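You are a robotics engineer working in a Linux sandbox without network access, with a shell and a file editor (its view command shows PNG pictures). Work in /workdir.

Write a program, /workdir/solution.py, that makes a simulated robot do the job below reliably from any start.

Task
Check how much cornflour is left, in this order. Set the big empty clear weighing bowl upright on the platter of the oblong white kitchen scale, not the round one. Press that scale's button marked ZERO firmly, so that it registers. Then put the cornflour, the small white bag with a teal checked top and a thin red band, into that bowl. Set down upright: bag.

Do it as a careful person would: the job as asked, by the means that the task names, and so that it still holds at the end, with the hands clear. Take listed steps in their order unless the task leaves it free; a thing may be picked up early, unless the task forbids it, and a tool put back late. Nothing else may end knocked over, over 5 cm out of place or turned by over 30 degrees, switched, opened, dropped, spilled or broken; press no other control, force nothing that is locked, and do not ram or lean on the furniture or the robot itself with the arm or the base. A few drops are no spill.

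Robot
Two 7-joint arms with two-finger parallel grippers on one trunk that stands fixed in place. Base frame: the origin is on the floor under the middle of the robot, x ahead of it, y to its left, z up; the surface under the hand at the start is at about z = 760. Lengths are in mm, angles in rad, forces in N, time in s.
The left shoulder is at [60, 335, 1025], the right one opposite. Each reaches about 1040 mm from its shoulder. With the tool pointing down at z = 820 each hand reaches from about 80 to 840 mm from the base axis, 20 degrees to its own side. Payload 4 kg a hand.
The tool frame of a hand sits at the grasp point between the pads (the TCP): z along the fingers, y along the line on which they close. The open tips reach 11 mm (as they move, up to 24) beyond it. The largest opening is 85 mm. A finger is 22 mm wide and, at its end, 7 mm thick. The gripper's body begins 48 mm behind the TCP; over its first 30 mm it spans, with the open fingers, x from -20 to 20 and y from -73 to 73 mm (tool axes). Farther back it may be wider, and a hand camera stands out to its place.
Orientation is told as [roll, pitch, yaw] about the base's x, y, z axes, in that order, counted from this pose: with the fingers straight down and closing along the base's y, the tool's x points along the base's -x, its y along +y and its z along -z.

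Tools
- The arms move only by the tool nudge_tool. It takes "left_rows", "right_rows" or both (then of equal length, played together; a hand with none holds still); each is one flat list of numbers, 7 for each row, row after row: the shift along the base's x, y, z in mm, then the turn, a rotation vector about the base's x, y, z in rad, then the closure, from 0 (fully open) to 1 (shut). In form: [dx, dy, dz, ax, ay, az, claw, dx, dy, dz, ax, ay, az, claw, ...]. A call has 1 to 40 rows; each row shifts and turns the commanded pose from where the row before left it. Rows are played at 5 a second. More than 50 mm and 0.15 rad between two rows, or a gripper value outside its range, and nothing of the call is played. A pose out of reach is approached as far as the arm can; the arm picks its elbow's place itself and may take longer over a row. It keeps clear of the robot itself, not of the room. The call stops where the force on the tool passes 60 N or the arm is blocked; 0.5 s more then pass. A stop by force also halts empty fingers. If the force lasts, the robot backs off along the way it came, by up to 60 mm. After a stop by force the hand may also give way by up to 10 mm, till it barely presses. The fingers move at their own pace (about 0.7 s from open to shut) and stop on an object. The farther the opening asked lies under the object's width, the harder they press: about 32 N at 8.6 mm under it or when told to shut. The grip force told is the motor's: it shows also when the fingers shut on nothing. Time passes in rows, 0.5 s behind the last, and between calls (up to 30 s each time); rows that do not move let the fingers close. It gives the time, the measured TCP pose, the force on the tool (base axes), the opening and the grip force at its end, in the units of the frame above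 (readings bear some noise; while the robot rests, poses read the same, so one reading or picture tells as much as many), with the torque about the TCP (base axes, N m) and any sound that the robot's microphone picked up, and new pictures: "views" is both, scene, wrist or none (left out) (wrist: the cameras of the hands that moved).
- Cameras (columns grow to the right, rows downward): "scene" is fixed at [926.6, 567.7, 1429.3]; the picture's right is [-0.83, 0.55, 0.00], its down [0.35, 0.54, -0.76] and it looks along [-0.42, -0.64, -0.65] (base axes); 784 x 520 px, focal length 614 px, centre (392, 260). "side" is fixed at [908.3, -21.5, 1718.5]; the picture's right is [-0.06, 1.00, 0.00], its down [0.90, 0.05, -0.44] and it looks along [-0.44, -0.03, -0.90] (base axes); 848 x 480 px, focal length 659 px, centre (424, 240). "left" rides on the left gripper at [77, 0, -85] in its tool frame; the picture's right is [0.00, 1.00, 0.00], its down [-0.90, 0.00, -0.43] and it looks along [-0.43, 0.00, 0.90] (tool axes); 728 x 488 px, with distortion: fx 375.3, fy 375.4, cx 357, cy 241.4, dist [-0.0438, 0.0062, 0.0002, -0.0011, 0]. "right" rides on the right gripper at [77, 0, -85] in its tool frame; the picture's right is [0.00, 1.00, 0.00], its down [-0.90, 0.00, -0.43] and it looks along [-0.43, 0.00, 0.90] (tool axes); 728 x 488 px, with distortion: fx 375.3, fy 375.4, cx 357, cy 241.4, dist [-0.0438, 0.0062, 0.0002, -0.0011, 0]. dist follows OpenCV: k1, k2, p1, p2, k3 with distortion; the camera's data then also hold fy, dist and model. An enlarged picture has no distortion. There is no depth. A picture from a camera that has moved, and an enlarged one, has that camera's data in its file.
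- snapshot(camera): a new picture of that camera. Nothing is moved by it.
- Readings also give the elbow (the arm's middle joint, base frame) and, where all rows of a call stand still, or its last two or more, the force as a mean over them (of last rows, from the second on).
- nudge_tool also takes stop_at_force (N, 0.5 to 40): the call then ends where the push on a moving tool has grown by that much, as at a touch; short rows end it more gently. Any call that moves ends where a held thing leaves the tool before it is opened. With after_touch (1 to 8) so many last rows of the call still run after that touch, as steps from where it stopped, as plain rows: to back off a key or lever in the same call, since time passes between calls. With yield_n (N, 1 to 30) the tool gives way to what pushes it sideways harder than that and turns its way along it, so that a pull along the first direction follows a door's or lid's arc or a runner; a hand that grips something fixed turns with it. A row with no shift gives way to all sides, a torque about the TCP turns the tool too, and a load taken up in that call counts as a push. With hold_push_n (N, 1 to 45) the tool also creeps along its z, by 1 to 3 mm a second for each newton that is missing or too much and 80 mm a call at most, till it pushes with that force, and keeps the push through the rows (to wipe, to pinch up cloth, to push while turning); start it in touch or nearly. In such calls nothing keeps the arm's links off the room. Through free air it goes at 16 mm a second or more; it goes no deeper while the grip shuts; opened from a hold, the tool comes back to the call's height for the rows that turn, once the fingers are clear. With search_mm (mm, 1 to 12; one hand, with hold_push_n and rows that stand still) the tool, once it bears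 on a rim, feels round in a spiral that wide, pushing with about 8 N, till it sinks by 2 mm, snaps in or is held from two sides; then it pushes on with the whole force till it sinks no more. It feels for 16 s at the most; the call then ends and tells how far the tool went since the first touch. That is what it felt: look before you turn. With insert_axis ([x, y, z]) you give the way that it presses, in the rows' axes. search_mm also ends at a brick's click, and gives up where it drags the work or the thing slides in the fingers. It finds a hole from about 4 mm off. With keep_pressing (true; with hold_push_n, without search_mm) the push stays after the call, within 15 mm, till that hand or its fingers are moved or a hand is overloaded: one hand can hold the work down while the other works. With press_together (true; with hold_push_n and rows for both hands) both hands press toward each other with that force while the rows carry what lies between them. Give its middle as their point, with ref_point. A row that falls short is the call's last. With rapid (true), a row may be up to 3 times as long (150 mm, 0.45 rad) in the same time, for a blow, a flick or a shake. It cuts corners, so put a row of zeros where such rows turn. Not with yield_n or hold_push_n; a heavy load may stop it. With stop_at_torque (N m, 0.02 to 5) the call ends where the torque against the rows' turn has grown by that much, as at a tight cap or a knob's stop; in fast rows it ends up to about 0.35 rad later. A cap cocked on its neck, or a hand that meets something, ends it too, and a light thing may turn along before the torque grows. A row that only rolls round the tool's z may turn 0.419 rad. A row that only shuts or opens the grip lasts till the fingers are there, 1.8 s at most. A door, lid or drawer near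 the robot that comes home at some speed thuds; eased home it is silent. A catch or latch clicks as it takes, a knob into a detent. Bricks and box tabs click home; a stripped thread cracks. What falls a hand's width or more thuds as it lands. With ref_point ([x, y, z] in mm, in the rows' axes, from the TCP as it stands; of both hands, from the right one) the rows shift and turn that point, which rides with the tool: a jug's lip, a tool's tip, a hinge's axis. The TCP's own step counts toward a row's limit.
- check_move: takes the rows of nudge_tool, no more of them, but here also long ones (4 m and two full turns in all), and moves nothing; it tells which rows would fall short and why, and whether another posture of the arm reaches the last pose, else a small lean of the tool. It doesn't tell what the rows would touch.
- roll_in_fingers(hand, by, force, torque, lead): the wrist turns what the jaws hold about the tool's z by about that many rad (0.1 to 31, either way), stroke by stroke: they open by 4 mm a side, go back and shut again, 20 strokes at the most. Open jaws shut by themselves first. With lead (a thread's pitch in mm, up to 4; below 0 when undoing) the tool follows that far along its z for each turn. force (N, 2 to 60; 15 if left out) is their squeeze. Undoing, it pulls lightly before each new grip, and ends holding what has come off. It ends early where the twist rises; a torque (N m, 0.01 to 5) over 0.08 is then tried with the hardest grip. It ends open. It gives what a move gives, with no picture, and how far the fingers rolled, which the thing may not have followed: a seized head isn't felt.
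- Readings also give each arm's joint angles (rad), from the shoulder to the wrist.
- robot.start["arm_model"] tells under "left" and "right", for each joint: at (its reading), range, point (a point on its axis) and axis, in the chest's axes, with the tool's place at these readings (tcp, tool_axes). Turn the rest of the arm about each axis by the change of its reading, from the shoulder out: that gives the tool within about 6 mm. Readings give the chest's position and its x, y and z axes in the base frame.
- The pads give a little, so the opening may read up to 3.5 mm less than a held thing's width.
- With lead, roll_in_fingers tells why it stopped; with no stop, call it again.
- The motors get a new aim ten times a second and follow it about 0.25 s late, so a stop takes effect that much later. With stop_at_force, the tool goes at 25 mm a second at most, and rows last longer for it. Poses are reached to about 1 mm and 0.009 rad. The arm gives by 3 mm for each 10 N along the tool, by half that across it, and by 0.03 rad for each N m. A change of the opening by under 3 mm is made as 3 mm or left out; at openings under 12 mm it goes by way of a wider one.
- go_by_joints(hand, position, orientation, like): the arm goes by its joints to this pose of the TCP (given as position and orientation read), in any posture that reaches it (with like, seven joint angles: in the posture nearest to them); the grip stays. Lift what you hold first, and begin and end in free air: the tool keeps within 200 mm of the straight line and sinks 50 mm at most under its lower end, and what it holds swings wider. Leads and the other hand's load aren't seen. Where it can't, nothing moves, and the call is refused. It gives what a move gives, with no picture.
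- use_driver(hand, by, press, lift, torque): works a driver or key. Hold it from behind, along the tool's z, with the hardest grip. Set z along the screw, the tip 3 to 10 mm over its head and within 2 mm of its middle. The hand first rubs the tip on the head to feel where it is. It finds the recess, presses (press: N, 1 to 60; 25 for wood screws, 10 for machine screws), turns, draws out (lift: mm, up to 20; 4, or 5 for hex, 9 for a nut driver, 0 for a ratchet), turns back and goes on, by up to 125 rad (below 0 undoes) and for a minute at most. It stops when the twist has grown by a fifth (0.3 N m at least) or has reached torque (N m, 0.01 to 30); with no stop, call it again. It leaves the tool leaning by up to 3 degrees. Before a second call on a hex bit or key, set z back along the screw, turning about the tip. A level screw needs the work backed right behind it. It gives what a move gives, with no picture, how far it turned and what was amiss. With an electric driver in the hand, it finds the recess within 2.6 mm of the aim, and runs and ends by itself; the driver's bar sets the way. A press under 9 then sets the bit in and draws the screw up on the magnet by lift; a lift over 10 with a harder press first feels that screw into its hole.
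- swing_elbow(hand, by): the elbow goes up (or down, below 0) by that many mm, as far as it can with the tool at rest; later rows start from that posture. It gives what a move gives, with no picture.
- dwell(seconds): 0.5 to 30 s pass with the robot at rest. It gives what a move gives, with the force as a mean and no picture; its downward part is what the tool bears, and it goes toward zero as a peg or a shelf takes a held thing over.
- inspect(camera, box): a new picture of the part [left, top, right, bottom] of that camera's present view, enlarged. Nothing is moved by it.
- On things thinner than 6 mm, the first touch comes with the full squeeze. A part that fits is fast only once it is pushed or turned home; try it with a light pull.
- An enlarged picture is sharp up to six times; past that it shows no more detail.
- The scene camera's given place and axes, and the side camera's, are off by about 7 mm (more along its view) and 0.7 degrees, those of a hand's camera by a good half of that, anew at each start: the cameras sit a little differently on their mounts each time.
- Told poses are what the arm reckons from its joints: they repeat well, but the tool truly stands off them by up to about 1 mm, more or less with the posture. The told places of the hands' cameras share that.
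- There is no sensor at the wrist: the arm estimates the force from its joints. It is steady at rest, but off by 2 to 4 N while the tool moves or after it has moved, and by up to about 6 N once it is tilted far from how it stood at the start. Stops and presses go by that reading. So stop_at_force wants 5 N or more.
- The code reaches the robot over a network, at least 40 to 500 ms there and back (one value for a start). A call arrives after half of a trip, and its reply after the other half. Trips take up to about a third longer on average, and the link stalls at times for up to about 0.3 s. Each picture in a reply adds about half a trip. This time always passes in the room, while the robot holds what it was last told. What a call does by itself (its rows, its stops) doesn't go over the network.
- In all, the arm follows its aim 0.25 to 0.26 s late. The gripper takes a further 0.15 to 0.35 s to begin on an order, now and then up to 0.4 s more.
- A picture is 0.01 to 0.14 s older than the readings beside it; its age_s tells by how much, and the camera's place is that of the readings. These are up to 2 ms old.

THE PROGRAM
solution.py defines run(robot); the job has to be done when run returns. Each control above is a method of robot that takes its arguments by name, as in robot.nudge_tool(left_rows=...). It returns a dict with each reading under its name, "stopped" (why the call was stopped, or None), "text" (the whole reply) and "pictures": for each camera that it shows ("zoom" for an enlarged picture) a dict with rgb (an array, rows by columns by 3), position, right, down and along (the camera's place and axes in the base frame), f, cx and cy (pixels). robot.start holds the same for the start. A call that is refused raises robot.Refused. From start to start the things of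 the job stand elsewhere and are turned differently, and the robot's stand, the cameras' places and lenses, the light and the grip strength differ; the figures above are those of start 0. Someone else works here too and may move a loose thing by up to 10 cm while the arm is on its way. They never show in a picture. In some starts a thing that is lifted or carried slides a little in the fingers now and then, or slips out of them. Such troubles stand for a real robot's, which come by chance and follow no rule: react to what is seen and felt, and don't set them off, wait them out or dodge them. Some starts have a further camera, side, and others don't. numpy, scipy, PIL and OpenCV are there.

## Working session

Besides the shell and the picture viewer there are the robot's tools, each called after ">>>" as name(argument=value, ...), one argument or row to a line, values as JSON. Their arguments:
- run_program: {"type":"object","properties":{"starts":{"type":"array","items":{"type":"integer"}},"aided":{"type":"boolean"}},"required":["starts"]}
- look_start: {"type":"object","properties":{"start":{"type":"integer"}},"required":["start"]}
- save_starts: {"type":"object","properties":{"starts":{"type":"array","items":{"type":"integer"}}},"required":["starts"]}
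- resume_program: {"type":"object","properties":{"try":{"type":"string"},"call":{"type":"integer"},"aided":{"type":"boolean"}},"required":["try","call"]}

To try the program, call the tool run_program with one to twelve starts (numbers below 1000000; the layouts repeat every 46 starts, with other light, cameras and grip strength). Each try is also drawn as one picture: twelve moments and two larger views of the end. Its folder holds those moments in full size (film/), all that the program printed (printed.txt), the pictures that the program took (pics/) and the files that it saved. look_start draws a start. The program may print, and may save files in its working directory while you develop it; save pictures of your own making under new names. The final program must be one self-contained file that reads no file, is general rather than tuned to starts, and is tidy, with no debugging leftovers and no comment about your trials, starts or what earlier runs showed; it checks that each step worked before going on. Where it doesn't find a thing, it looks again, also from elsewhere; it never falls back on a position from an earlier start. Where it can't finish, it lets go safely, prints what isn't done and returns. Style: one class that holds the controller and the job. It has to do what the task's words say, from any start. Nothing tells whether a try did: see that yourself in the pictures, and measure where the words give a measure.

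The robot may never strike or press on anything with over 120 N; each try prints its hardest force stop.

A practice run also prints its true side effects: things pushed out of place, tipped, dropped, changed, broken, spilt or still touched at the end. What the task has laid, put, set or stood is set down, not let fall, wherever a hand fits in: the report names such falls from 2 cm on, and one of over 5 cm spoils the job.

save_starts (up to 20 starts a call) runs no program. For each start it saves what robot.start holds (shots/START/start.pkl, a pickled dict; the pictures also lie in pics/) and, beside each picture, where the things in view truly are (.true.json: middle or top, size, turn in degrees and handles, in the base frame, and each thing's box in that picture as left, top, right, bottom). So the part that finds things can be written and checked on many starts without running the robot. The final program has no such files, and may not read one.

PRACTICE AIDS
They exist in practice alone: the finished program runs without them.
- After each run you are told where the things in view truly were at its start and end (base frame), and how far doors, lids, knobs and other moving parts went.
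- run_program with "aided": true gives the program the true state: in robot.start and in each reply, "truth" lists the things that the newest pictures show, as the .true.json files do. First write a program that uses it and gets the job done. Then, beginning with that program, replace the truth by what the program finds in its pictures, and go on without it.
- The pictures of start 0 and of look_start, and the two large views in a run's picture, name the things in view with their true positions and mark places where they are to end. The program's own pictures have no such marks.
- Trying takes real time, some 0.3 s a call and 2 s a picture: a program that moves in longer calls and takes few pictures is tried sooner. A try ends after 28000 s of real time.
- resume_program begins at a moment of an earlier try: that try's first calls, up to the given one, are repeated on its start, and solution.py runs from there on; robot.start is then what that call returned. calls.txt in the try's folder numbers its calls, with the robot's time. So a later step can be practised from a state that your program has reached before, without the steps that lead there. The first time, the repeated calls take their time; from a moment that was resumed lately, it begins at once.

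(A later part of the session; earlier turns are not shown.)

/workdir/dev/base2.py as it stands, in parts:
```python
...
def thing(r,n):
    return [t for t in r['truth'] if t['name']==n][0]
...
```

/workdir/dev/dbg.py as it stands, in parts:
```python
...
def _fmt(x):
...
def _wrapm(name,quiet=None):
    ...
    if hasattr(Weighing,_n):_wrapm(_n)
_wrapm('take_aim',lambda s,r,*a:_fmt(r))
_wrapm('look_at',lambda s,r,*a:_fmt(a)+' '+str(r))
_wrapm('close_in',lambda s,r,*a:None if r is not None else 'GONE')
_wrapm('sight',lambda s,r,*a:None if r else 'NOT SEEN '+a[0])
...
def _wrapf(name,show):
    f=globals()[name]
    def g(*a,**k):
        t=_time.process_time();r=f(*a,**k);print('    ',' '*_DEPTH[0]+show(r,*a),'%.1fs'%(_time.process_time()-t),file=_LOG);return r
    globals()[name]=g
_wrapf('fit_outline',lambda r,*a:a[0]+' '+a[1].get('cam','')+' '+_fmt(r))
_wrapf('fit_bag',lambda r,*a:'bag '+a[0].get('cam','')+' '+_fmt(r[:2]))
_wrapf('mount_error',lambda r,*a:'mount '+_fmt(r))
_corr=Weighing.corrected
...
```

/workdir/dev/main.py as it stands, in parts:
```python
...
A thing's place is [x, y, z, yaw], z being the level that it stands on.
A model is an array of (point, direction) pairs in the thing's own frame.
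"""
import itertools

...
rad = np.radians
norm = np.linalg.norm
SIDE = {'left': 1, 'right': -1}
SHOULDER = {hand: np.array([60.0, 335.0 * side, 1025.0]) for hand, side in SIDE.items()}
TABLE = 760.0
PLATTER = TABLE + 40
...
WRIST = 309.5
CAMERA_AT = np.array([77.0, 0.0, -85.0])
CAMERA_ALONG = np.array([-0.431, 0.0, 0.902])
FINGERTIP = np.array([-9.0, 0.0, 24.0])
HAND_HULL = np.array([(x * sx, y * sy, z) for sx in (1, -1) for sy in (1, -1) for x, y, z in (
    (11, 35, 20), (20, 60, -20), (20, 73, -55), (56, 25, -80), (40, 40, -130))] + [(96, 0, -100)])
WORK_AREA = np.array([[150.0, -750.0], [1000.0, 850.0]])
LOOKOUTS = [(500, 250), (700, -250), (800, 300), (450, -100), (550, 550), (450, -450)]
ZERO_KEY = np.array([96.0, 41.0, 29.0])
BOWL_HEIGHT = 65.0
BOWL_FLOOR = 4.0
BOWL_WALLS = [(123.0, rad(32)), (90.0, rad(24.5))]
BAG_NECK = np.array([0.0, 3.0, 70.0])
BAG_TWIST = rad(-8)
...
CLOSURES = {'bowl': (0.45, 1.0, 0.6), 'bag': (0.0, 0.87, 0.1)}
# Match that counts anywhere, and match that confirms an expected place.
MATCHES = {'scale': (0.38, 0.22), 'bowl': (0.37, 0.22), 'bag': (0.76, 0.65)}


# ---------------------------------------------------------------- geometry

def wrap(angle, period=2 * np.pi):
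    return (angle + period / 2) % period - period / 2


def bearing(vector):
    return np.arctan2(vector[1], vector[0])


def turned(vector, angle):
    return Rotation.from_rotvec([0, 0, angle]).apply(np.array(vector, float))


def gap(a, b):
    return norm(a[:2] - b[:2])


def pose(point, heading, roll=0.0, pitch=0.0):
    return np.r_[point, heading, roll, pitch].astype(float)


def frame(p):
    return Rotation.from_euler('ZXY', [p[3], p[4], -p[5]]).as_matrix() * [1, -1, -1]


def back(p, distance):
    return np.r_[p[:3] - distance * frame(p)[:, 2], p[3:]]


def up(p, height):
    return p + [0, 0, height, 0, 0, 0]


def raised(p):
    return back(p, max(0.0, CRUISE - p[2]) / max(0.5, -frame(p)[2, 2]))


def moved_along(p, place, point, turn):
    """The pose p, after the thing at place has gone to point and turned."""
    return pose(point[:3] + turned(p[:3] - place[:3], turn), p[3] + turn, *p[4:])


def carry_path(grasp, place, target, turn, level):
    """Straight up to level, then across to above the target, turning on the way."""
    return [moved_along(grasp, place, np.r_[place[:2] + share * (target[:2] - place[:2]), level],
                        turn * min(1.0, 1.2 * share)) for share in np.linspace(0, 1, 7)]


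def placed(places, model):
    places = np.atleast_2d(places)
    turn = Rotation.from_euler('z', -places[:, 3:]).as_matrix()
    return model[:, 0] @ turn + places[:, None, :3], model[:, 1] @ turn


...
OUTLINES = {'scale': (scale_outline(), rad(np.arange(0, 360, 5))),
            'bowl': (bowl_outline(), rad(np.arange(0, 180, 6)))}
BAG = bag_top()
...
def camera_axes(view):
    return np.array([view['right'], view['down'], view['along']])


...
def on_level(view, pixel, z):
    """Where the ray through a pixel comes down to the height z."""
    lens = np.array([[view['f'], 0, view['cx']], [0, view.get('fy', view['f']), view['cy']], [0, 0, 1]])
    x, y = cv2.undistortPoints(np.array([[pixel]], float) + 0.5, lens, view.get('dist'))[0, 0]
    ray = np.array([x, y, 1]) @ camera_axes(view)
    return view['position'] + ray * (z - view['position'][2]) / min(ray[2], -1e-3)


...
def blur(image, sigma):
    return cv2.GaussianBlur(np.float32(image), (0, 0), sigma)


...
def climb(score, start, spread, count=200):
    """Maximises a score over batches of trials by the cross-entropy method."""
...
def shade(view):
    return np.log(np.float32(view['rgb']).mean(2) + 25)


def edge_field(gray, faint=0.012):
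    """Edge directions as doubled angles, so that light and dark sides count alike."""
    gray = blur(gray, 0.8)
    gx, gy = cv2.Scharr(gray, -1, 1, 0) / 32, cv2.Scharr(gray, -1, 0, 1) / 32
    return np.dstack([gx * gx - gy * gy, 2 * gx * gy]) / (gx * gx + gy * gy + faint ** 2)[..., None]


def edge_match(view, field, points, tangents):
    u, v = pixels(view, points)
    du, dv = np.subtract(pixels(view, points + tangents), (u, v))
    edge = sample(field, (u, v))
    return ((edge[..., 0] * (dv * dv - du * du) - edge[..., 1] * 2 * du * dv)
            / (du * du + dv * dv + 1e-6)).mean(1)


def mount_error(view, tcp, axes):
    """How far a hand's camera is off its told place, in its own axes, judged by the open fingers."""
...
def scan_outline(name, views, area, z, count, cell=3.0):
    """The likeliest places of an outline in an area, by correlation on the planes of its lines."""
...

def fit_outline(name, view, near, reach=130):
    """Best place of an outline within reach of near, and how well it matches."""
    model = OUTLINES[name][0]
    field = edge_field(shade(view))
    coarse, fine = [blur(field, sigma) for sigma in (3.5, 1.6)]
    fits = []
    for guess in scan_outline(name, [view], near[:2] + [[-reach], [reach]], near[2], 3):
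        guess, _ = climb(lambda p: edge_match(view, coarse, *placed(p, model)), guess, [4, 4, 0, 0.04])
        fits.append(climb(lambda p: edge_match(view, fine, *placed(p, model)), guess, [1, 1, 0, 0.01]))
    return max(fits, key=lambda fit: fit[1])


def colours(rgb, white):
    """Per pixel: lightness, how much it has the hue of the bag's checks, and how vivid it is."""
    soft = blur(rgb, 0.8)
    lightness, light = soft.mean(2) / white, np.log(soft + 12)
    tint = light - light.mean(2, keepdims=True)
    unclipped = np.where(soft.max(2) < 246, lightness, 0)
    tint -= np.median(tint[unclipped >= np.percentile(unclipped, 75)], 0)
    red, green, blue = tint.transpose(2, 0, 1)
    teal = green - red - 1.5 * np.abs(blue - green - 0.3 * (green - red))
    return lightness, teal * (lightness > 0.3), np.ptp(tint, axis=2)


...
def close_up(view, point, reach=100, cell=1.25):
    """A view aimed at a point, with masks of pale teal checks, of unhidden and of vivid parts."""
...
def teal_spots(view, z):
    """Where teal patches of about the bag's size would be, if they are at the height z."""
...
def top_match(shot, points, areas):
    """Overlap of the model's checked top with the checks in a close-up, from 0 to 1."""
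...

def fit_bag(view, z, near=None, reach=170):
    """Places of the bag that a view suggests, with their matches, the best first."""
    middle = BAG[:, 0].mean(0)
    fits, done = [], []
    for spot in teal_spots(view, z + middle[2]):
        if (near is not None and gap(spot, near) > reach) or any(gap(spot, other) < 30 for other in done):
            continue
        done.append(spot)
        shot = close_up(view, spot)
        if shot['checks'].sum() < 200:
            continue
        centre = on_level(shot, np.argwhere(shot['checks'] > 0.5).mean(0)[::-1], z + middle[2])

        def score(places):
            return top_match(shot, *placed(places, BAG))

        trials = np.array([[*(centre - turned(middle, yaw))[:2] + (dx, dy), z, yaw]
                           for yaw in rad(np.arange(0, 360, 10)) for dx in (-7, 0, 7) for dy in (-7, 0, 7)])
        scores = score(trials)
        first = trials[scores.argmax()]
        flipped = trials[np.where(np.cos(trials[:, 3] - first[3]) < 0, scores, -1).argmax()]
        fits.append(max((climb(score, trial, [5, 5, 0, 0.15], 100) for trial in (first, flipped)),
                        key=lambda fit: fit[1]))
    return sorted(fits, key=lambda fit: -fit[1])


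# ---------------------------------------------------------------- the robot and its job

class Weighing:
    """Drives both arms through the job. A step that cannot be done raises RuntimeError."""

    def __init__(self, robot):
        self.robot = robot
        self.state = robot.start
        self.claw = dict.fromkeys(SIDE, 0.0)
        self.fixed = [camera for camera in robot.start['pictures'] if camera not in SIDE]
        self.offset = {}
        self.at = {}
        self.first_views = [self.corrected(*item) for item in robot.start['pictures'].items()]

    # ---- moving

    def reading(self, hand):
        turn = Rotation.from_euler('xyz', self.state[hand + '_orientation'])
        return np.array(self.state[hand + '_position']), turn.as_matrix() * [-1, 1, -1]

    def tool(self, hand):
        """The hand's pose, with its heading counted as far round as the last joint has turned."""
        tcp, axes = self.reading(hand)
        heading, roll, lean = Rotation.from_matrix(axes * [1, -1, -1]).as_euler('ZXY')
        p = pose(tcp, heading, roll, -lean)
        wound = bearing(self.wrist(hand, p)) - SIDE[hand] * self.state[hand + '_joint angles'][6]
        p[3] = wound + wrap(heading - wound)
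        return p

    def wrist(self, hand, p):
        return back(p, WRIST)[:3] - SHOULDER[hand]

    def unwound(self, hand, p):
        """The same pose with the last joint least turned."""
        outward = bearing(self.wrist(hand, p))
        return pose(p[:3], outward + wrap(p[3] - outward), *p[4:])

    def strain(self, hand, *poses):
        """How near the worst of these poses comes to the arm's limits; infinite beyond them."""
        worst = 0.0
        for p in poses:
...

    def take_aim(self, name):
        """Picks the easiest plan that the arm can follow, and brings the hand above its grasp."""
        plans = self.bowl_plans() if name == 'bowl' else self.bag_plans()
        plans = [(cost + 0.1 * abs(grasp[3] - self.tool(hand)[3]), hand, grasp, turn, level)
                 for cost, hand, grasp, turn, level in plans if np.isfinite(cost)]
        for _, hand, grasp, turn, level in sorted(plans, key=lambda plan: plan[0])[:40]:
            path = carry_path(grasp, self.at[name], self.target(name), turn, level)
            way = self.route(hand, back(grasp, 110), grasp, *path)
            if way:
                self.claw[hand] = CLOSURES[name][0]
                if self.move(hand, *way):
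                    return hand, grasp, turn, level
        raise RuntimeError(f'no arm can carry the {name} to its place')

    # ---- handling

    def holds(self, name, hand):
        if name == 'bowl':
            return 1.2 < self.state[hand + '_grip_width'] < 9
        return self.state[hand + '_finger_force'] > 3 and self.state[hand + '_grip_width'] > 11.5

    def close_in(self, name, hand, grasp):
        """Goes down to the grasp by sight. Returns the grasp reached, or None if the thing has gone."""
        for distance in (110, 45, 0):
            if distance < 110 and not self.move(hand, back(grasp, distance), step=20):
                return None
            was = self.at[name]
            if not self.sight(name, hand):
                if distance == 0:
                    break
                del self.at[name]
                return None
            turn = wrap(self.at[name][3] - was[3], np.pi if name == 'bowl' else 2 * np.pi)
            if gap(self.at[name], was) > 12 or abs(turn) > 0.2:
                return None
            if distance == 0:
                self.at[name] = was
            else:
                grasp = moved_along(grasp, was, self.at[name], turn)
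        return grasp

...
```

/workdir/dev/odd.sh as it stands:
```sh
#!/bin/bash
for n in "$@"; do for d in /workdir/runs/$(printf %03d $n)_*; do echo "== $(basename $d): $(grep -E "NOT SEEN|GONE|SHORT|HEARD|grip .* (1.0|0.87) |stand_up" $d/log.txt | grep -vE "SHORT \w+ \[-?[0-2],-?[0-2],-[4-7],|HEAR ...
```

View /workdir/out/a.png

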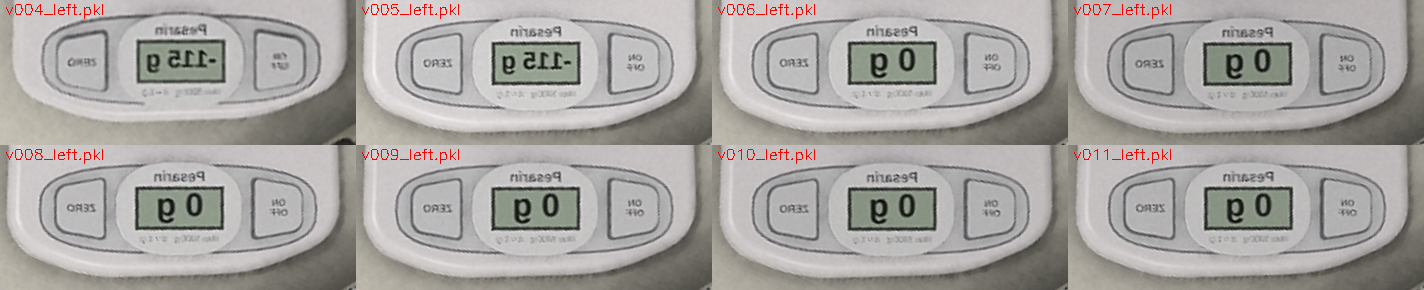

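```bash
cd /workdir/dev; cp main.py main_v1.py; python - <<'E'
s=open('main.py').read()
head,_=s.split("# ---------------------------------------------------------------- the robot and its job")

head=head.replace('''A model is an array of (point, direction) pairs in the thing's own frame.
''','''A model is an array of (point, direction) pairs in the thing's own frame.
A plan is (cost, hand, poses).
''')
head=head.replace('''# Match that counts anywhere, and match that confirms an expected place.
MATCHES = {'scale': (0.38, 0.22), 'bowl': (0.37, 0.22), 'bag': (0.76, 0.65)}
''','''# Match that counts anywhere, and match that confirms an expected place.
MATCHES = {'scale': (0.38, 0.22), 'bowl': (0.37, 0.22), 'bag': (0.76, 0.58)}
SYMMETRY = {'scale': 2 * np.pi, 'bowl': np.pi, 'bag': 2 * np.pi}
GOAL_LEVEL = {'bowl': PLATTER, 'bag': PLATTER + BOWL_FLOOR}
GOAL_RADIUS = {'bowl': 16, 'bag': 45}
''')
a=head.index("def carry_path(");b=head.index("def placed(")
head=head[:a]+'''def carry_path(grasp, place, goal, turn, lift):
    """Straight up by lift, then across to above the goal, turning on the way."""
    return [moved_along(grasp, place, np.r_[place[:2] + share * (goal[:2] - place[:2]), place[2] + lift],
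                        turn * min(1.0, 1.2 * share)) for share in np.linspace(0, 1, 7)]


def alike(p, q):
    return norm(p[:3] - q[:3]) < 25 and np.abs(p[3:] - q[3:]).max() < 0.15


'''+head[b:]
a=head.index("def fit_outline(");b=head.index("def colours(")
head=head[:a]+'''def fit_outline(name, view, near, reach):
    """Places of an outline within reach of near, with their matches."""
    model = OUTLINES[name][0]
    field = edge_field(shade(view))
    coarse, fine = [blur(field, sigma) for sigma in (3.5, 1.6)]
    for guess in scan_outline(name, [view], near[:2] + [[-reach], [reach]], near[2], 3):
        guess, _ = climb(lambda p: edge_match(view, coarse, *placed(p, model)), guess, [4, 4, 0, 0.04])
        yield climb(lambda p: edge_match(view, fine, *placed(p, model)), guess, [1, 1, 0, 0.01])


'''+head[b:]
a=head.index("def fit_bag(")
head=head[:a]+'''def fit_bag(view, near, reach):
    """Places of the upright bag within reach of near, either way round, with their matches."""
    middle, z = BAG[:, 0].mean(0), near[2]
    done = []
    for spot in teal_spots(view, z + middle[2]):
        if gap(spot, near) > reach + 40:
            continue
        shot = close_up(view, spot)
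        if shot['checks'].sum() < 200:
            continue
        centre = on_level(shot, np.argwhere(shot['checks'] > 0.5).mean(0)[::-1], z + middle[2])
        if any(gap(centre, other) < 5 for other in done):
            continue
        done.append(centre)

        def score(places):
            return top_match(shot, *placed(places, BAG))

        trials = np.array([[*(centre - turned(middle, yaw))[:2] + (dx, dy), z, yaw]
                           for yaw in rad(np.arange(0, 360, 10)) for dx in (-7, 0, 7) for dy in (-7, 0, 7)])
        scores = score(trials)
        first = trials[scores.argmax()]
        flipped = trials[np.where(np.cos(trials[:, 3] - first[3]) < 0, scores, -1).argmax()]
        for trial in (first, flipped):
            yield climb(score, trial, [5, 5, 0, 0.15], 100)


def locate(name, view, near, slack=0):
    """A thing's place as a view shows it, or None. Within slack of near a weaker match will do."""
    def expected(place):
        return gap(place, near) < slack and abs(wrap(place[3] - near[3], SYMMETRY[name])) < 0.45

    reach = 130 if near[2] == TABLE else 45
    fits = fit_bag(view, near, reach) if name == 'bag' else fit_outline(name, view, near, reach)
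    place, match = max(fits, key=lambda fit: fit[1] + 0.09 * expected(fit[0]), default=(near, 0))
    sure, likely = MATCHES[name]
    return place if match > (likely if expected(place) else sure) else None


def candidates(name, views):
    """The two likeliest places of a thing on the whole table."""
    if name != 'bag':
        return scan_outline(name, views, WORK_AREA, TABLE, 2)
    fits = [fit for view in views for fit in fit_bag(view, [0, 0, TABLE], np.inf) if fit[1] > 0.5]
    found = []
    for place, _ in sorted(fits, key=lambda fit: -fit[1]):
        if all(gap(place, other) > 80 for other in found):
            found.append(place)
    return found[:2]


'''
body='''# ---------------------------------------------------------------- the robot and its job

class Weighing:
    """Drives both arms through the job. A step that cannot be done raises RuntimeError."""

    def __init__(self, robot):
        self.robot = robot
        self.state = robot.start
        self.claw = dict.fromkeys(SIDE, 0.0)
        self.fixed = [camera for camera in robot.start['pictures'] if camera not in SIDE]
        self.offset = {}
        self.first_views = {camera: self.corrected(camera, view)
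                            for camera, view in robot.start['pictures'].items()}
        self.at = {}
        self.free_spot = None
        self.visited = []

    # ---- moving

    def reading(self, hand):
        turn = Rotation.from_euler('xyz', self.state[hand + '_orientation'])
        return np.array(self.state[hand + '_position']), turn.as_matrix() * [-1, 1, -1]

    def tool(self, hand):
        """The hand's pose, with its heading counted as far round as the last joint has turned."""
        tcp, axes = self.reading(hand)
        heading, roll, lean = Rotation.from_matrix(axes * [1, -1, -1]).as_euler('ZXY')
        p = pose(tcp, heading, roll, -lean)
        wound = bearing(self.wrist(hand, p)) - SIDE[hand] * self.state[hand + '_joint angles'][6]
        p[3] = wound + wrap(heading - wound)
        return p

    def wrist(self, hand, p):
        return back(p, WRIST)[:3] - SHOULDER[hand]

    def unwound(self, hand, p):
        """The same pose with the last joint least turned."""
        outward = bearing(self.wrist(hand, p))
        return pose(p[:3], outward + wrap(p[3] - outward), *p[4:])

    def strain(self, hand, *poses):
        """How near the worst of these poses comes to the arm's limits; infinite beyond them."""
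        worst = 0.0
        for p in poses:
            wrist = self.wrist(hand, p)
            span, twist = norm(wrist), abs(p[3] - bearing(wrist))
            if not 270 < span < 728 or norm(wrist[:2]) < 150 or twist > 2.9:
                return np.inf
            worst = max(worst, (max(0, span - 660) / 45) ** 2 + (max(0, 380 - span) / 70) ** 2
                        + (max(0, twist - 1.8) / 0.7) ** 2)
        return worst

    def rows(self, hand, poses, step, turn):
        rows = []
        for a, b in zip([self.tool(hand), *poses], poses):
            count = np.ceil(max(norm(b[:3] - a[:3]) / step, np.abs(b[3:] - a[3:]).sum() / turn, 1))
            stages = np.linspace(a, b, int(count) + 1)
            for p, q in zip(stages, stages[1:]):
                spin = Rotation.from_matrix(frame(q) @ frame(p).T).as_rotvec()
                rows.append([*(q[:3] - p[:3]), *spin, self.claw[hand]])
        return np.array(rows)

    def reaches(self, hand, *poses):
        rows = self.rows(hand, poses, 250, 0.7)
        try:
            reply = self.robot.check_move(**{hand + '_rows': rows.ravel().tolist()})
        except self.robot.Refused:
            return False
        return 'every row is in reach' in reply['text']

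    def move(self, hand, *poses, step=45, turn=0.14, **options):
        """Goes straight from pose to pose, and tells whether the hand arrived."""
        rows = self.rows(hand, poses, step, turn)
        for first in range(0, len(rows), 40):
            try:
                self.state = self.robot.nudge_tool(
                    **{hand + '_rows': rows[first:first + 40].ravel().tolist()}, **options)
            except self.robot.Refused:
                return False
            if self.state['stopped']:
                return False
        miss = np.abs(self.tool(hand) - poses[-1])
        return miss[:3].max() < 5 and miss[3:].max() < 0.05

    def grip(self, hand, closure):
        self.claw[hand] = closure
        self.state = self.robot.nudge_tool(**{hand + '_rows': [0, 0, 0, 0, 0, 0, closure] * 2})

    def rest(self, hand):
        return self.unwound(hand, pose([330, SIDE[hand] * 590, 1060], SIDE[hand] * 0.7))

    def park(self, *hands):
        for hand in hands:
            here = self.tool(hand)
            if norm(here[:3] - self.rest(hand)[:3]) > 30:
                self.move(hand, raised(here), self.rest(hand))

    def route(self, hand, goal, *onward):
        """A way to goal above everything on the table, from which the arm can go on, or None."""
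        self.park('left' if hand == 'right' else 'right')
        here = self.tool(hand)
        if norm(here[:3] - goal[:3]) < 30 and np.abs(here[3:] - goal[3:]).max() < 0.3:
            ways = [[goal]]
        else:
            ways = [[raised(here), *via, raised(goal), goal] for via in ([], [self.rest(hand)])]
        return next((way for way in ways if self.reaches(hand, *way, *onward)), None)

    def begin(self, plans, closure=0.0):
        """Goes to the first pose of the easiest plan that an arm can follow, shunning those tried before.

        Returns that plan's hand and poses, or twice None.
        """
        def price(plan):
            cost, hand, (first, *_) = plan
            travel = gap(first, here[hand]) / 1000 + 0.1 * abs(first[3] - here[hand][3])
            return cost + travel + 2 * sum(alike(first, p) for p in self.visited)

        here = {hand: self.tool(hand) for hand in SIDE}
        stops = 0
        for _, hand, poses in sorted((plan for plan in plans if np.isfinite(plan[0])), key=price)[:80]:
            way = stops < 3 and self.route(hand, *poses)
            if way:
                self.visited.append(poses[0])
                self.claw[hand] = closure
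                if self.move(hand, *way):
                    return hand, poses
                stops += 1
        return None, None

    # ---- seeing

    def corrected(self, camera, view):
        """The view with its camera's place put right, as far as that is known."""
        if camera in SIDE and camera not in self.offset and self.state[camera + '_grip_width'] > 84:
            shift, match = mount_error(view, *self.reading(camera))
            if match > 0.55:
                self.offset[camera] = shift
        if camera not in self.offset:
            return dict(view, doubt=6 if camera in SIDE else 15)
        return dict(view, position=view['position'] + self.offset[camera] @ camera_axes(view), doubt=5)

    def picture(self, camera):
        return self.corrected(camera, self.robot.snapshot(camera=camera)['pictures'][camera])

    def align_fixed_cameras(self):
        """Shifts the fixed cameras so that they show the scale where a hand's camera measured it."""
        for camera in self.fixed:
            view = self.first_views[camera]
            place = locate('scale', view, self.at['scale'], slack=50)
            if place is not None and gap(place, self.at['scale']) < 50:
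                self.offset[camera] = camera_axes(view) @ (self.at['scale'] - place)[:3]

    def aligned_cameras(self):
        return [camera for camera in self.fixed if camera in self.offset]

    def look_at(self, place, distance=320):
        """Brings the camera of the handier hand above a place, and returns that hand."""
        point, plans = place[:3] + [0, 0, 50], []
        for hand, pitch, swing in itertools.product(SIDE, rad([25, 45, 60, 5]), rad([0, 40, -40])):
            p = pose([0, 0, 0], bearing(point - SHOULDER[hand]) + swing, 0, pitch)
            p[:3] = point - frame(p) @ (CAMERA_AT + distance * CAMERA_ALONG + [-30, 0, 0])
            p = self.unwound(hand, p)
            plans.append((self.strain(hand, p) + 2 * abs(pitch - rad(25)) + abs(swing), hand, [p]))
        return self.begin(plans)[0]

    def sight(self, name, *cameras, near=None, slack=8):
        """Measures a thing near its last place, with the first of these cameras that shows it."""
        for camera in cameras:
            place = locate(name, self.picture(camera), self.at[name] if near is None else near, slack)
            if place is not None:
                self.at[name] = place
                return True
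        return False

    def surveys(self):
        """Ever new pictures of the table: as things are, with the arms aside, then from the hands."""
        if not self.free_spot is not None:
            yield list(self.first_views.values())
        self.park(*SIDE)
        yield [self.picture(camera) for camera in self.fixed]
        for x, y in LOOKOUTS:
            hand = self.look_at(np.array([x, y, TABLE]), distance=380)
            if hand:
                yield [self.picture(hand)]

    def find(self, name):
        """Searches the table for a thing and confirms it from close by."""
        self.at.pop(name, None)
        for views in self.surveys():
            for guess in candidates(name, views):
                if name != 'scale' and gap(guess, self.at['scale']) < 95:
                    guess = np.r_[self.at['scale'][:2], GOAL_LEVEL[name], 0]
                hand = self.look_at(guess)
                if hand and self.sight(name, hand, near=guess, slack=0):
                    return
        raise RuntimeError(f'the {name} is not seen standing anywhere')

    # ---- planning

    def key_point(self):
        scale = self.at['scale']
        return scale[:3] + turned(ZERO_KEY, scale[3])

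    def goal(self, name):
        """The place where a thing belongs; the bowl has a long side towards ZERO."""
        if name == 'bag':
            return self.at['bowl'] + [0, 0, BOWL_FLOOR, 0]
        scale = self.at['scale']
        return np.r_[scale[:2], PLATTER, bearing(self.key_point() - scale[:3]) + np.pi / 2]

    def bowl_plans(self, goal):
        """Ways to pinch the bowl's wall and carry it to goal, with the hand off the far side of the scale."""
        bowl, bag = self.at['bowl'], self.at['bag']
        passes_bag = norm(np.linspace(bowl[:2], goal[:2], 20) - bag[:2], axis=1).min() < 230
        lift = (TABLE + 155 if passes_bag else PLATTER + 48) - bowl[2]
        most_turn = 4 if bowl[2] == TABLE else 1
        for hand, wall, flip, pitch in itertools.product(SIDE, range(4), (1, -1), rad([0, 15, -15, 30, -30])):
            side, (radius, slope), long_side = bowl[3] + wall * np.pi / 2, BOWL_WALLS[wall % 2], wall % 2
            point = bowl[:3] + turned([radius - 16 * np.sin(slope), 0, BOWL_HEIGHT - 16 * np.cos(slope)], side)
            grasp = self.unwound(hand, pose(point, side - flip * np.pi / 2, -flip * slope, pitch))
            hull = np.vstack([p[:3] + HAND_HULL @ frame(p).T for p in (grasp, back(grasp, 40))])
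            room = norm(hull[hull[:, 2] < bowl[2] + 135, :2] - bag[:2], axis=1).min() - 55
            ends = [goal[3] - np.pi / 2] if long_side else [goal[3], goal[3] - np.pi]
            for end, laps in itertools.product(ends, (0, 1, -1)):
                turn = wrap(end - side) + laps * 2 * np.pi
                if room > 5 and abs(turn) < most_turn:
                    poses = [back(grasp, 110), grasp, *carry_path(grasp, bowl, goal, turn, lift)]
                    cost = self.strain(hand, *poses, back(poses[-1], 90))
                    cost += 2 * abs(pitch) + abs(turn) / 2 + 3 * (1 - long_side) + max(0, 45 - room) / 15
                    yield cost, hand, poses

    def bag_plans(self, goal):
        """Ways to pinch the bag under its checked top and carry it to goal, best lengthwise."""
        bag = self.at['bag']
        lift = PLATTER + BOWL_HEIGHT + 35 - bag[2]
        neck, axis = bag[:3] + turned(BAG_NECK, bag[3]), bag[3] + BAG_TWIST
        top = placed(bag, BAG)[0][0] - neck
        skews, pitches = rad([0, 10, -10, 20, -20, 30, -30, 38, -38, 45, -45]), rad([0, 15, 25, 35, 42, 48, -15, -25])
        for hand, end, skew, pitch in itertools.product(SIDE, (0, np.pi), skews, pitches):
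            grasp = pose(neck, axis + end + skew, 0, pitch)
            local = top @ frame(grasp)
            shallower = max(0.0, -local[np.abs(local[:, 0]) < 26, 2].min() - 39)
            grasp = back(grasp, shallower)
            grasp[:3] -= frame(grasp)[:, 1] * shallower * np.sin(pitch) * np.tan(skew)
            grasp = self.unwound(hand, grasp)
            cost = self.strain(hand, grasp, back(grasp, 110))
            cost += 2 * abs(pitch) + (skew / 0.2) ** 2 + (pitch < 0) + shallower / 20
            if np.isfinite(cost):
                endings = []
                for heading in rad(np.arange(-180, 180, 12)):
                    last = self.unwound(hand, moved_along(grasp, bag, goal, heading - grasp[3]))
                    turn = last[3] - grasp[3]
                    endings.append((self.strain(hand, last, up(last, 96)) + abs(np.sin(heading - goal[3]))
                                    + 0.3 * abs(turn), turn))
                extra, turn = min(endings)
                path = carry_path(grasp, bag, goal, turn, lift)
                yield cost + extra + 0.2 * self.strain(hand, *path), hand, [back(grasp, 110), grasp, *path]

    def key_plans(self):
        """Ways to put the shut fingers on ZERO, leaning away from the bowl's rim."""
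        key = self.key_point()
        for hand, pitch, swing in itertools.product(SIDE, rad([30, 38]), rad([0, 12, -12])):
            p = pose(key, bearing(self.at['scale'][:3] - key) + swing, 0, pitch)
            p[:3] -= frame(p) @ FINGERTIP
            p = self.unwound(hand, p)
            poses = [up(back(p, 130), 20), up(back(p, 50), 12), up(p, 12), p]
            yield self.strain(hand, raised(poses[0]), *poses) + 4 * abs(swing) + 5 * pitch, hand, poses

    # ---- handling

    def holds(self, name, hand):
        if name == 'bowl':
            return 1.2 < self.state[hand + '_grip_width'] < 9
        return self.state[hand + '_finger_force'] > 3

    def close_in(self, name, hand, grasp):
        """Goes down to the grasp by sight. Returns the grasp reached, or None if the thing has gone."""
        for distance, options in ((110, None), (45, {}), (0, {'stop_at_force': 12})):
            if options is not None and not self.move(hand, back(grasp, distance), step=20, **options):
                return None
            was = self.at[name]
            if not self.sight(name, hand):
                if distance == 0:
                    break
                del self.at[name]
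                return None
            turn = wrap(self.at[name][3] - was[3], SYMMETRY[name])
            if gap(self.at[name], was) > 12 or abs(turn) > 0.2:
                return None
            if distance == 0:
                self.at[name] = was
            else:
                grasp = moved_along(grasp, was, self.at[name], turn)
        return grasp

    def let_go(self, name, hand):
        self.grip(hand, CLOSURES[name][2])
        self.move(hand, back(self.tool(hand), 110), step=25)

    def set_down(self, name, hand, last):
        """Lowers what the hand holds until it stands, and only then lets go."""
        self.move(hand, up(last, 40), step=15)
        for _ in range(2):
            self.move(hand, up(last, -5 if name == 'bowl' else -3), step=4, stop_at_force=6)
            if self.tool(hand)[2] < last[2] + 8:
                break
        self.let_go(name, hand)

    def carry(self, name, hand, path):
        """Lifts what the hand holds and takes it along the path; tells whether it came along."""
        return (self.holds(name, hand) and self.move(hand, path[0], step=20)
                and self.holds(name, hand) and self.move(hand, *path[1:], step=30, turn=0.12)
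                and self.holds(name, hand))

    def transfer(self, name):
        """One try at taking a thing to its goal, or to a free spot for the other arm to go on from."""
        plans = self.bowl_plans if name == 'bowl' else self.bag_plans
        goal = self.goal(name)
        hand, poses = self.begin(plans(goal), CLOSURES[name][0])
        if not hand and gap(self.at[name], self.free_spot) > 100:
            goal = self.free_spot
            hand, poses = self.begin(plans(goal), CLOSURES[name][0])
        if not hand:
            raise RuntimeError(f'no arm can carry the {name} to its place')
        above, planned, *path = poses
        grasp = self.close_in(name, hand, planned)
        if grasp is None:
            self.move(hand, above, step=25)
            return
        place, turn = self.at.pop(name), path[-1][3] - grasp[3]
        path = carry_path(grasp, place, goal, turn, path[0][2] - planned[2])
        self.grip(hand, CLOSURES[name][1])
        if self.carry(name, hand, path):
            if goal is not self.free_spot:
                self.sight('scale' if name == 'bowl' else 'bowl', hand, *self.aligned_cameras())
                goal = self.goal(name)
            last = moved_along(grasp, place, goal, turn)
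            if self.move(hand, up(last, path[-1][2] - last[2]), step=20):
                self.set_down(name, hand, last)
                self.sight(name, hand, near=np.r_[goal[:3], place[3] + turn], slack=25)
                return
        if self.holds(name, hand):
            nearest = np.argmin([gap(p, self.tool(hand)) for p in path])
            self.move(hand, *path[nearest::-1], step=30, turn=0.12)
            self.set_down(name, hand, grasp)
        else:
            self.let_go(name, hand)

    def stands_at_goal(self, name):
        """A bag that has toppled can pass for upright in one view, so a second one has to agree."""
        place, goal = self.at[name], self.goal(name)
        if place[2] != goal[2] or gap(place, goal) > GOAL_RADIUS[name]:
            return False
        if name == 'bowl':
            return True
        self.park(*SIDE)
        for camera in [*self.aligned_cameras(), None]:
            camera = camera or self.look_at(place)
            second = locate(name, self.picture(camera), place, slack=20) if camera else None
            if second is not None and gap(second, place) < 20:
                return True
        return False

    def deliver(self, name):
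        """Carries a thing until it is seen standing at its goal."""
        for _ in range(8):
            self.transfer(name)
            if name not in self.at:
                self.find(name)
            if self.stands_at_goal(name):
                return
        raise RuntimeError(f'the {name} did not come to stand in its place')

    def press_zero(self):
        """Presses ZERO, deeper each time, until it clicks."""
        for depth in (7, 8, 9, 11):
            hand, poses = self.begin(self.key_plans())
            if not hand:
                raise RuntimeError('no arm reaches the ZERO key')
            was = self.at['scale']
            if not self.sight('scale', hand):
                self.find('scale')
                continue
            *way, key = [moved_along(p, was, self.at['scale'], wrap(self.at['scale'][3] - was[3])) for p in poses]
            self.claw[hand] = 1.0
            clicked = False
            if self.move(hand, *way, step=20):
                self.move(hand, up(key, 3), step=5)
                self.move(hand, up(key, -depth), up(key, -depth), step=2.5)
                clicked = 'click' in str(self.state.get('heard'))
            self.move(hand, up(key, 14), way[0], step=25)
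            if clicked:
                return
        raise RuntimeError('the ZERO key did not click')

    # ---- the job

    def prepare(self):
        self.find('scale')
        self.align_fixed_cameras()
        self.find('bag')
        self.find('bowl')
        self.free_spot = self.at['bowl']

    def run(self):
        steps = [('find the scale, the bowl and the cornflour', self.prepare),
                 ('set the bowl on the platter', lambda: self.deliver('bowl')),
                 ('press ZERO', self.press_zero),
                 ('stand the cornflour in the bowl', lambda: self.deliver('bag'))]
        try:
            while steps:
                steps[0][1]()
                del steps[0]
            print('Done: the cornflour stands in the bowl on the zeroed scale.')
        except RuntimeError as trouble:
            print(f'Stopped, as {trouble}. Not done: ' + '; '.join(text for text, _ in steps) + '.')
        self.park(*SIDE)


def run(robot):
    Weighing(robot).run()
'''
body=body.replace("if not self.free_spot is not None:","if self.free_spot is None:")
open('main.py','w').write(head+body)

d=open('dbg.py').read()
d=d.replace("_wrapm('take_aim',lambda s,r,*a:_fmt(r))","_wrapm('begin',lambda s,r,*a:'%s %s'%(r[0],_fmt([r[1][min(1,len(r[1])-1)],r[1][-1]]) if r[0] else 'NO PLAN'))\n_wrapm('stands_at_goal',lambda s,r,*a:'%s %s'%(a[0],r))")
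d=d.replace("_wrapm('look_at',lambda s,r,*a:_fmt(a)+' '+str(r))\n","")
a=d.index("_wrapf('fit_outline'");b=d.index("_wrapf('mount_error'")
d=d[:a]+'''def _listed(name):
    f=globals()[name];globals()[name]=lambda *a:sorted(f(*a),key=lambda x:-x[1])
_listed('fit_outline');_listed('fit_bag')
_wrapf('fit_outline',lambda r,*a:a[0]+' '+a[1].get('cam','')+' '+_fmt(r[:1]))
_wrapf('fit_bag',lambda r,*a:'bag '+a[0].get('cam','')+' '+_fmt(r[:2]))
'''+d[b:]
open('dbg.py','w').write(d)
E
python -c "import main" && cat main.py dbg.py > ../solution.py; sed -i 's/stand_up" \$d/stand_up|NO PLAN|goal \\w+ False" $d/; s/\$(tail -1 \$d\/log.txt | sed -E .s\/ +\/ \/g.| cut -c1-70)/$(tail -3 $d\/log.txt | grep -E " bag \\w+#" | sed -E "s\/ +\/ \/g; s\/ [0-9.]+s$\/\/" | tr "\\n" " ")/' odd.sh; cat odd.sh
```

```text
#!/bin/bash
for n in "$@"; do for d in /workdir/runs/$(printf %03d $n)_*; do echo "== $(basename $d): $(grep -E "NOT SEEN|GONE|SHORT|HEARD|grip .* (1.0|0.87) |stand_up|NO PLAN|goal \w+ False" $d/log.txt | grep -vE "SHORT \w+ \[-?[0-2],-?[0-2],-[4-7],|HEARD click" | sed -E 's/ +/ /g; s/stopped in row [0-9]+ \(\w+ hand\): the force on the tool.*/touch/; s/move SHORT//; s/grip //' | cut -c1-110 | tr '\n' ';') $(tail -3 $d/log.txt | grep -E " bag \w+#" | sed -E "s/ +/ /g; s/ [0-9.]+s$//" | tr "\n" " ")"; done; done
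```

```bash
cd /workdir/dev; python - <<'E'
s=open('main.py').read()
a=s.index("    def surveys(self):");b=s.index("    # ---- planning")
s=s[:a]+'''    def guesses(self, name):
        """Where a thing may be: as last known, as seen with the arms aside, then as seen from the hands."""
        yield from [self.at[name]] if name in self.at else candidates(name, list(self.first_views.values()))
        self.park(*SIDE)
        yield from candidates(name, [self.picture(camera) for camera in self.fixed])
        for x, y in LOOKOUTS:
            hand = self.look_at(np.array([x, y, TABLE]), distance=380)
            if hand:
                yield from candidates(name, [self.picture(hand)])

    def find(self, name):
        """Searches the table and the scale for a thing, and confirms it from close by."""
        for guess in self.guesses(name):
            guess = np.r_[guess[:2], TABLE, guess[3]]
            if name != 'scale' and gap(guess, self.at['scale']) < 95:
                guess[:3] = *self.at['scale'][:2], GOAL_LEVEL[name]
            hand = self.look_at(guess)
            if hand and self.sight(name, hand, near=guess, slack=0):
                return
        raise RuntimeError(f'the {name} is not seen standing anywhere')

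'''+s[b:]
a=s.index("    def close_in(");b=s.index("    def let_go(")
s=s[:a]+'''    def close_in(self, name, hand, grasp):
        """Goes down to the grasp by sight. Returns the grasp reached, or None if the thing has gone."""
        for distance in (110, 45, 0):
            guard = {} if distance else {'stop_at_force': 12}
            if distance < 110 and not self.move(hand, back(grasp, distance), step=20, **guard):
                return None
            was = self.at[name]
            if not self.sight(name, hand) and distance:
                return None
            turn = wrap(self.at[name][3] - was[3], SYMMETRY[name])
            if gap(self.at[name], was) > 12 or abs(turn) > 0.2:
                return None
            if distance:
                grasp = moved_along(grasp, was, self.at[name], turn)
            else:
                self.at[name] = was
        return grasp

'''+s[b:]
a=s.index("    def transfer(");b=s.index("    def stands_at_goal(")
s=s[:a]+'''    def take_aim(self, name):
        """Brings a hand above a thing. If no arm spans the whole way, a free spot serves as a halfway goal."""
        plans = self.bowl_plans if name == 'bowl' else self.bag_plans
        for goal in (self.goal(name), self.free_spot):
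            if goal is not self.free_spot or gap(goal, self.at[name]) > 100:
                hand, poses = self.begin(plans(goal), CLOSURES[name][0])
                if hand:
                    return hand, poses, goal
        raise RuntimeError(f'no arm can carry the {name} to its place')

    def transfer(self, name):
        """One try at taking a thing to its goal. Tells whether it was seen where the try left it."""
        hand, (above, planned, *path), goal = self.take_aim(name)
        grasp = self.close_in(name, hand, planned)
        if grasp is None:
            self.move(hand, above, step=25)
            return self.sight(name, hand)
        place, turn = self.at[name], path[-1][3] - grasp[3]
        path = carry_path(grasp, place, goal, turn, path[0][2] - planned[2])
        self.grip(hand, CLOSURES[name][1])
        if self.carry(name, hand, path):
            if goal is not self.free_spot:
                self.sight('scale' if name == 'bowl' else 'bowl', hand, *self.aligned_cameras())
                goal = self.goal(name)
            last = moved_along(grasp, place, goal, turn)
            if self.move(hand, up(last, path[-1][2] - last[2]), step=20):
                self.set_down(name, hand, last)
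                self.at[name] = np.r_[goal[:3], place[3] + turn]
                return self.sight(name, hand, slack=25)
        here = self.tool(hand)
        if self.holds(name, hand):
            nearest = np.argmin([gap(p, here) for p in path])
            self.move(hand, *path[nearest::-1], step=30, turn=0.12)
            self.set_down(name, hand, grasp)
        else:
            self.at[name] = moved_along(place, grasp, here, here[3] - grasp[3])
            self.let_go(name, hand)
        return False

'''+s[b:]
s=s.replace('''            self.transfer(name)
            if name not in self.at:
                self.find(name)
''','''            if not self.transfer(name):
                self.find(name)
''')
s=s.replace('''    """The pose p, after the thing at place has gone to point and turned."""
    return pose(point[:3] + turned(p[:3] - place[:3], turn), p[3] + turn, *p[4:])''','''    """A pose or place p, after the thing at place has gone to point and turned."""
    return np.r_[point[:3] + turned(p[:3] - place[:3], turn), p[3] + turn, p[4:]]''')
open('main.py','w').write(s)
E
python -c "import main" && cat main.py dbg.py > ../solution.py
```

```text
(no output)
```

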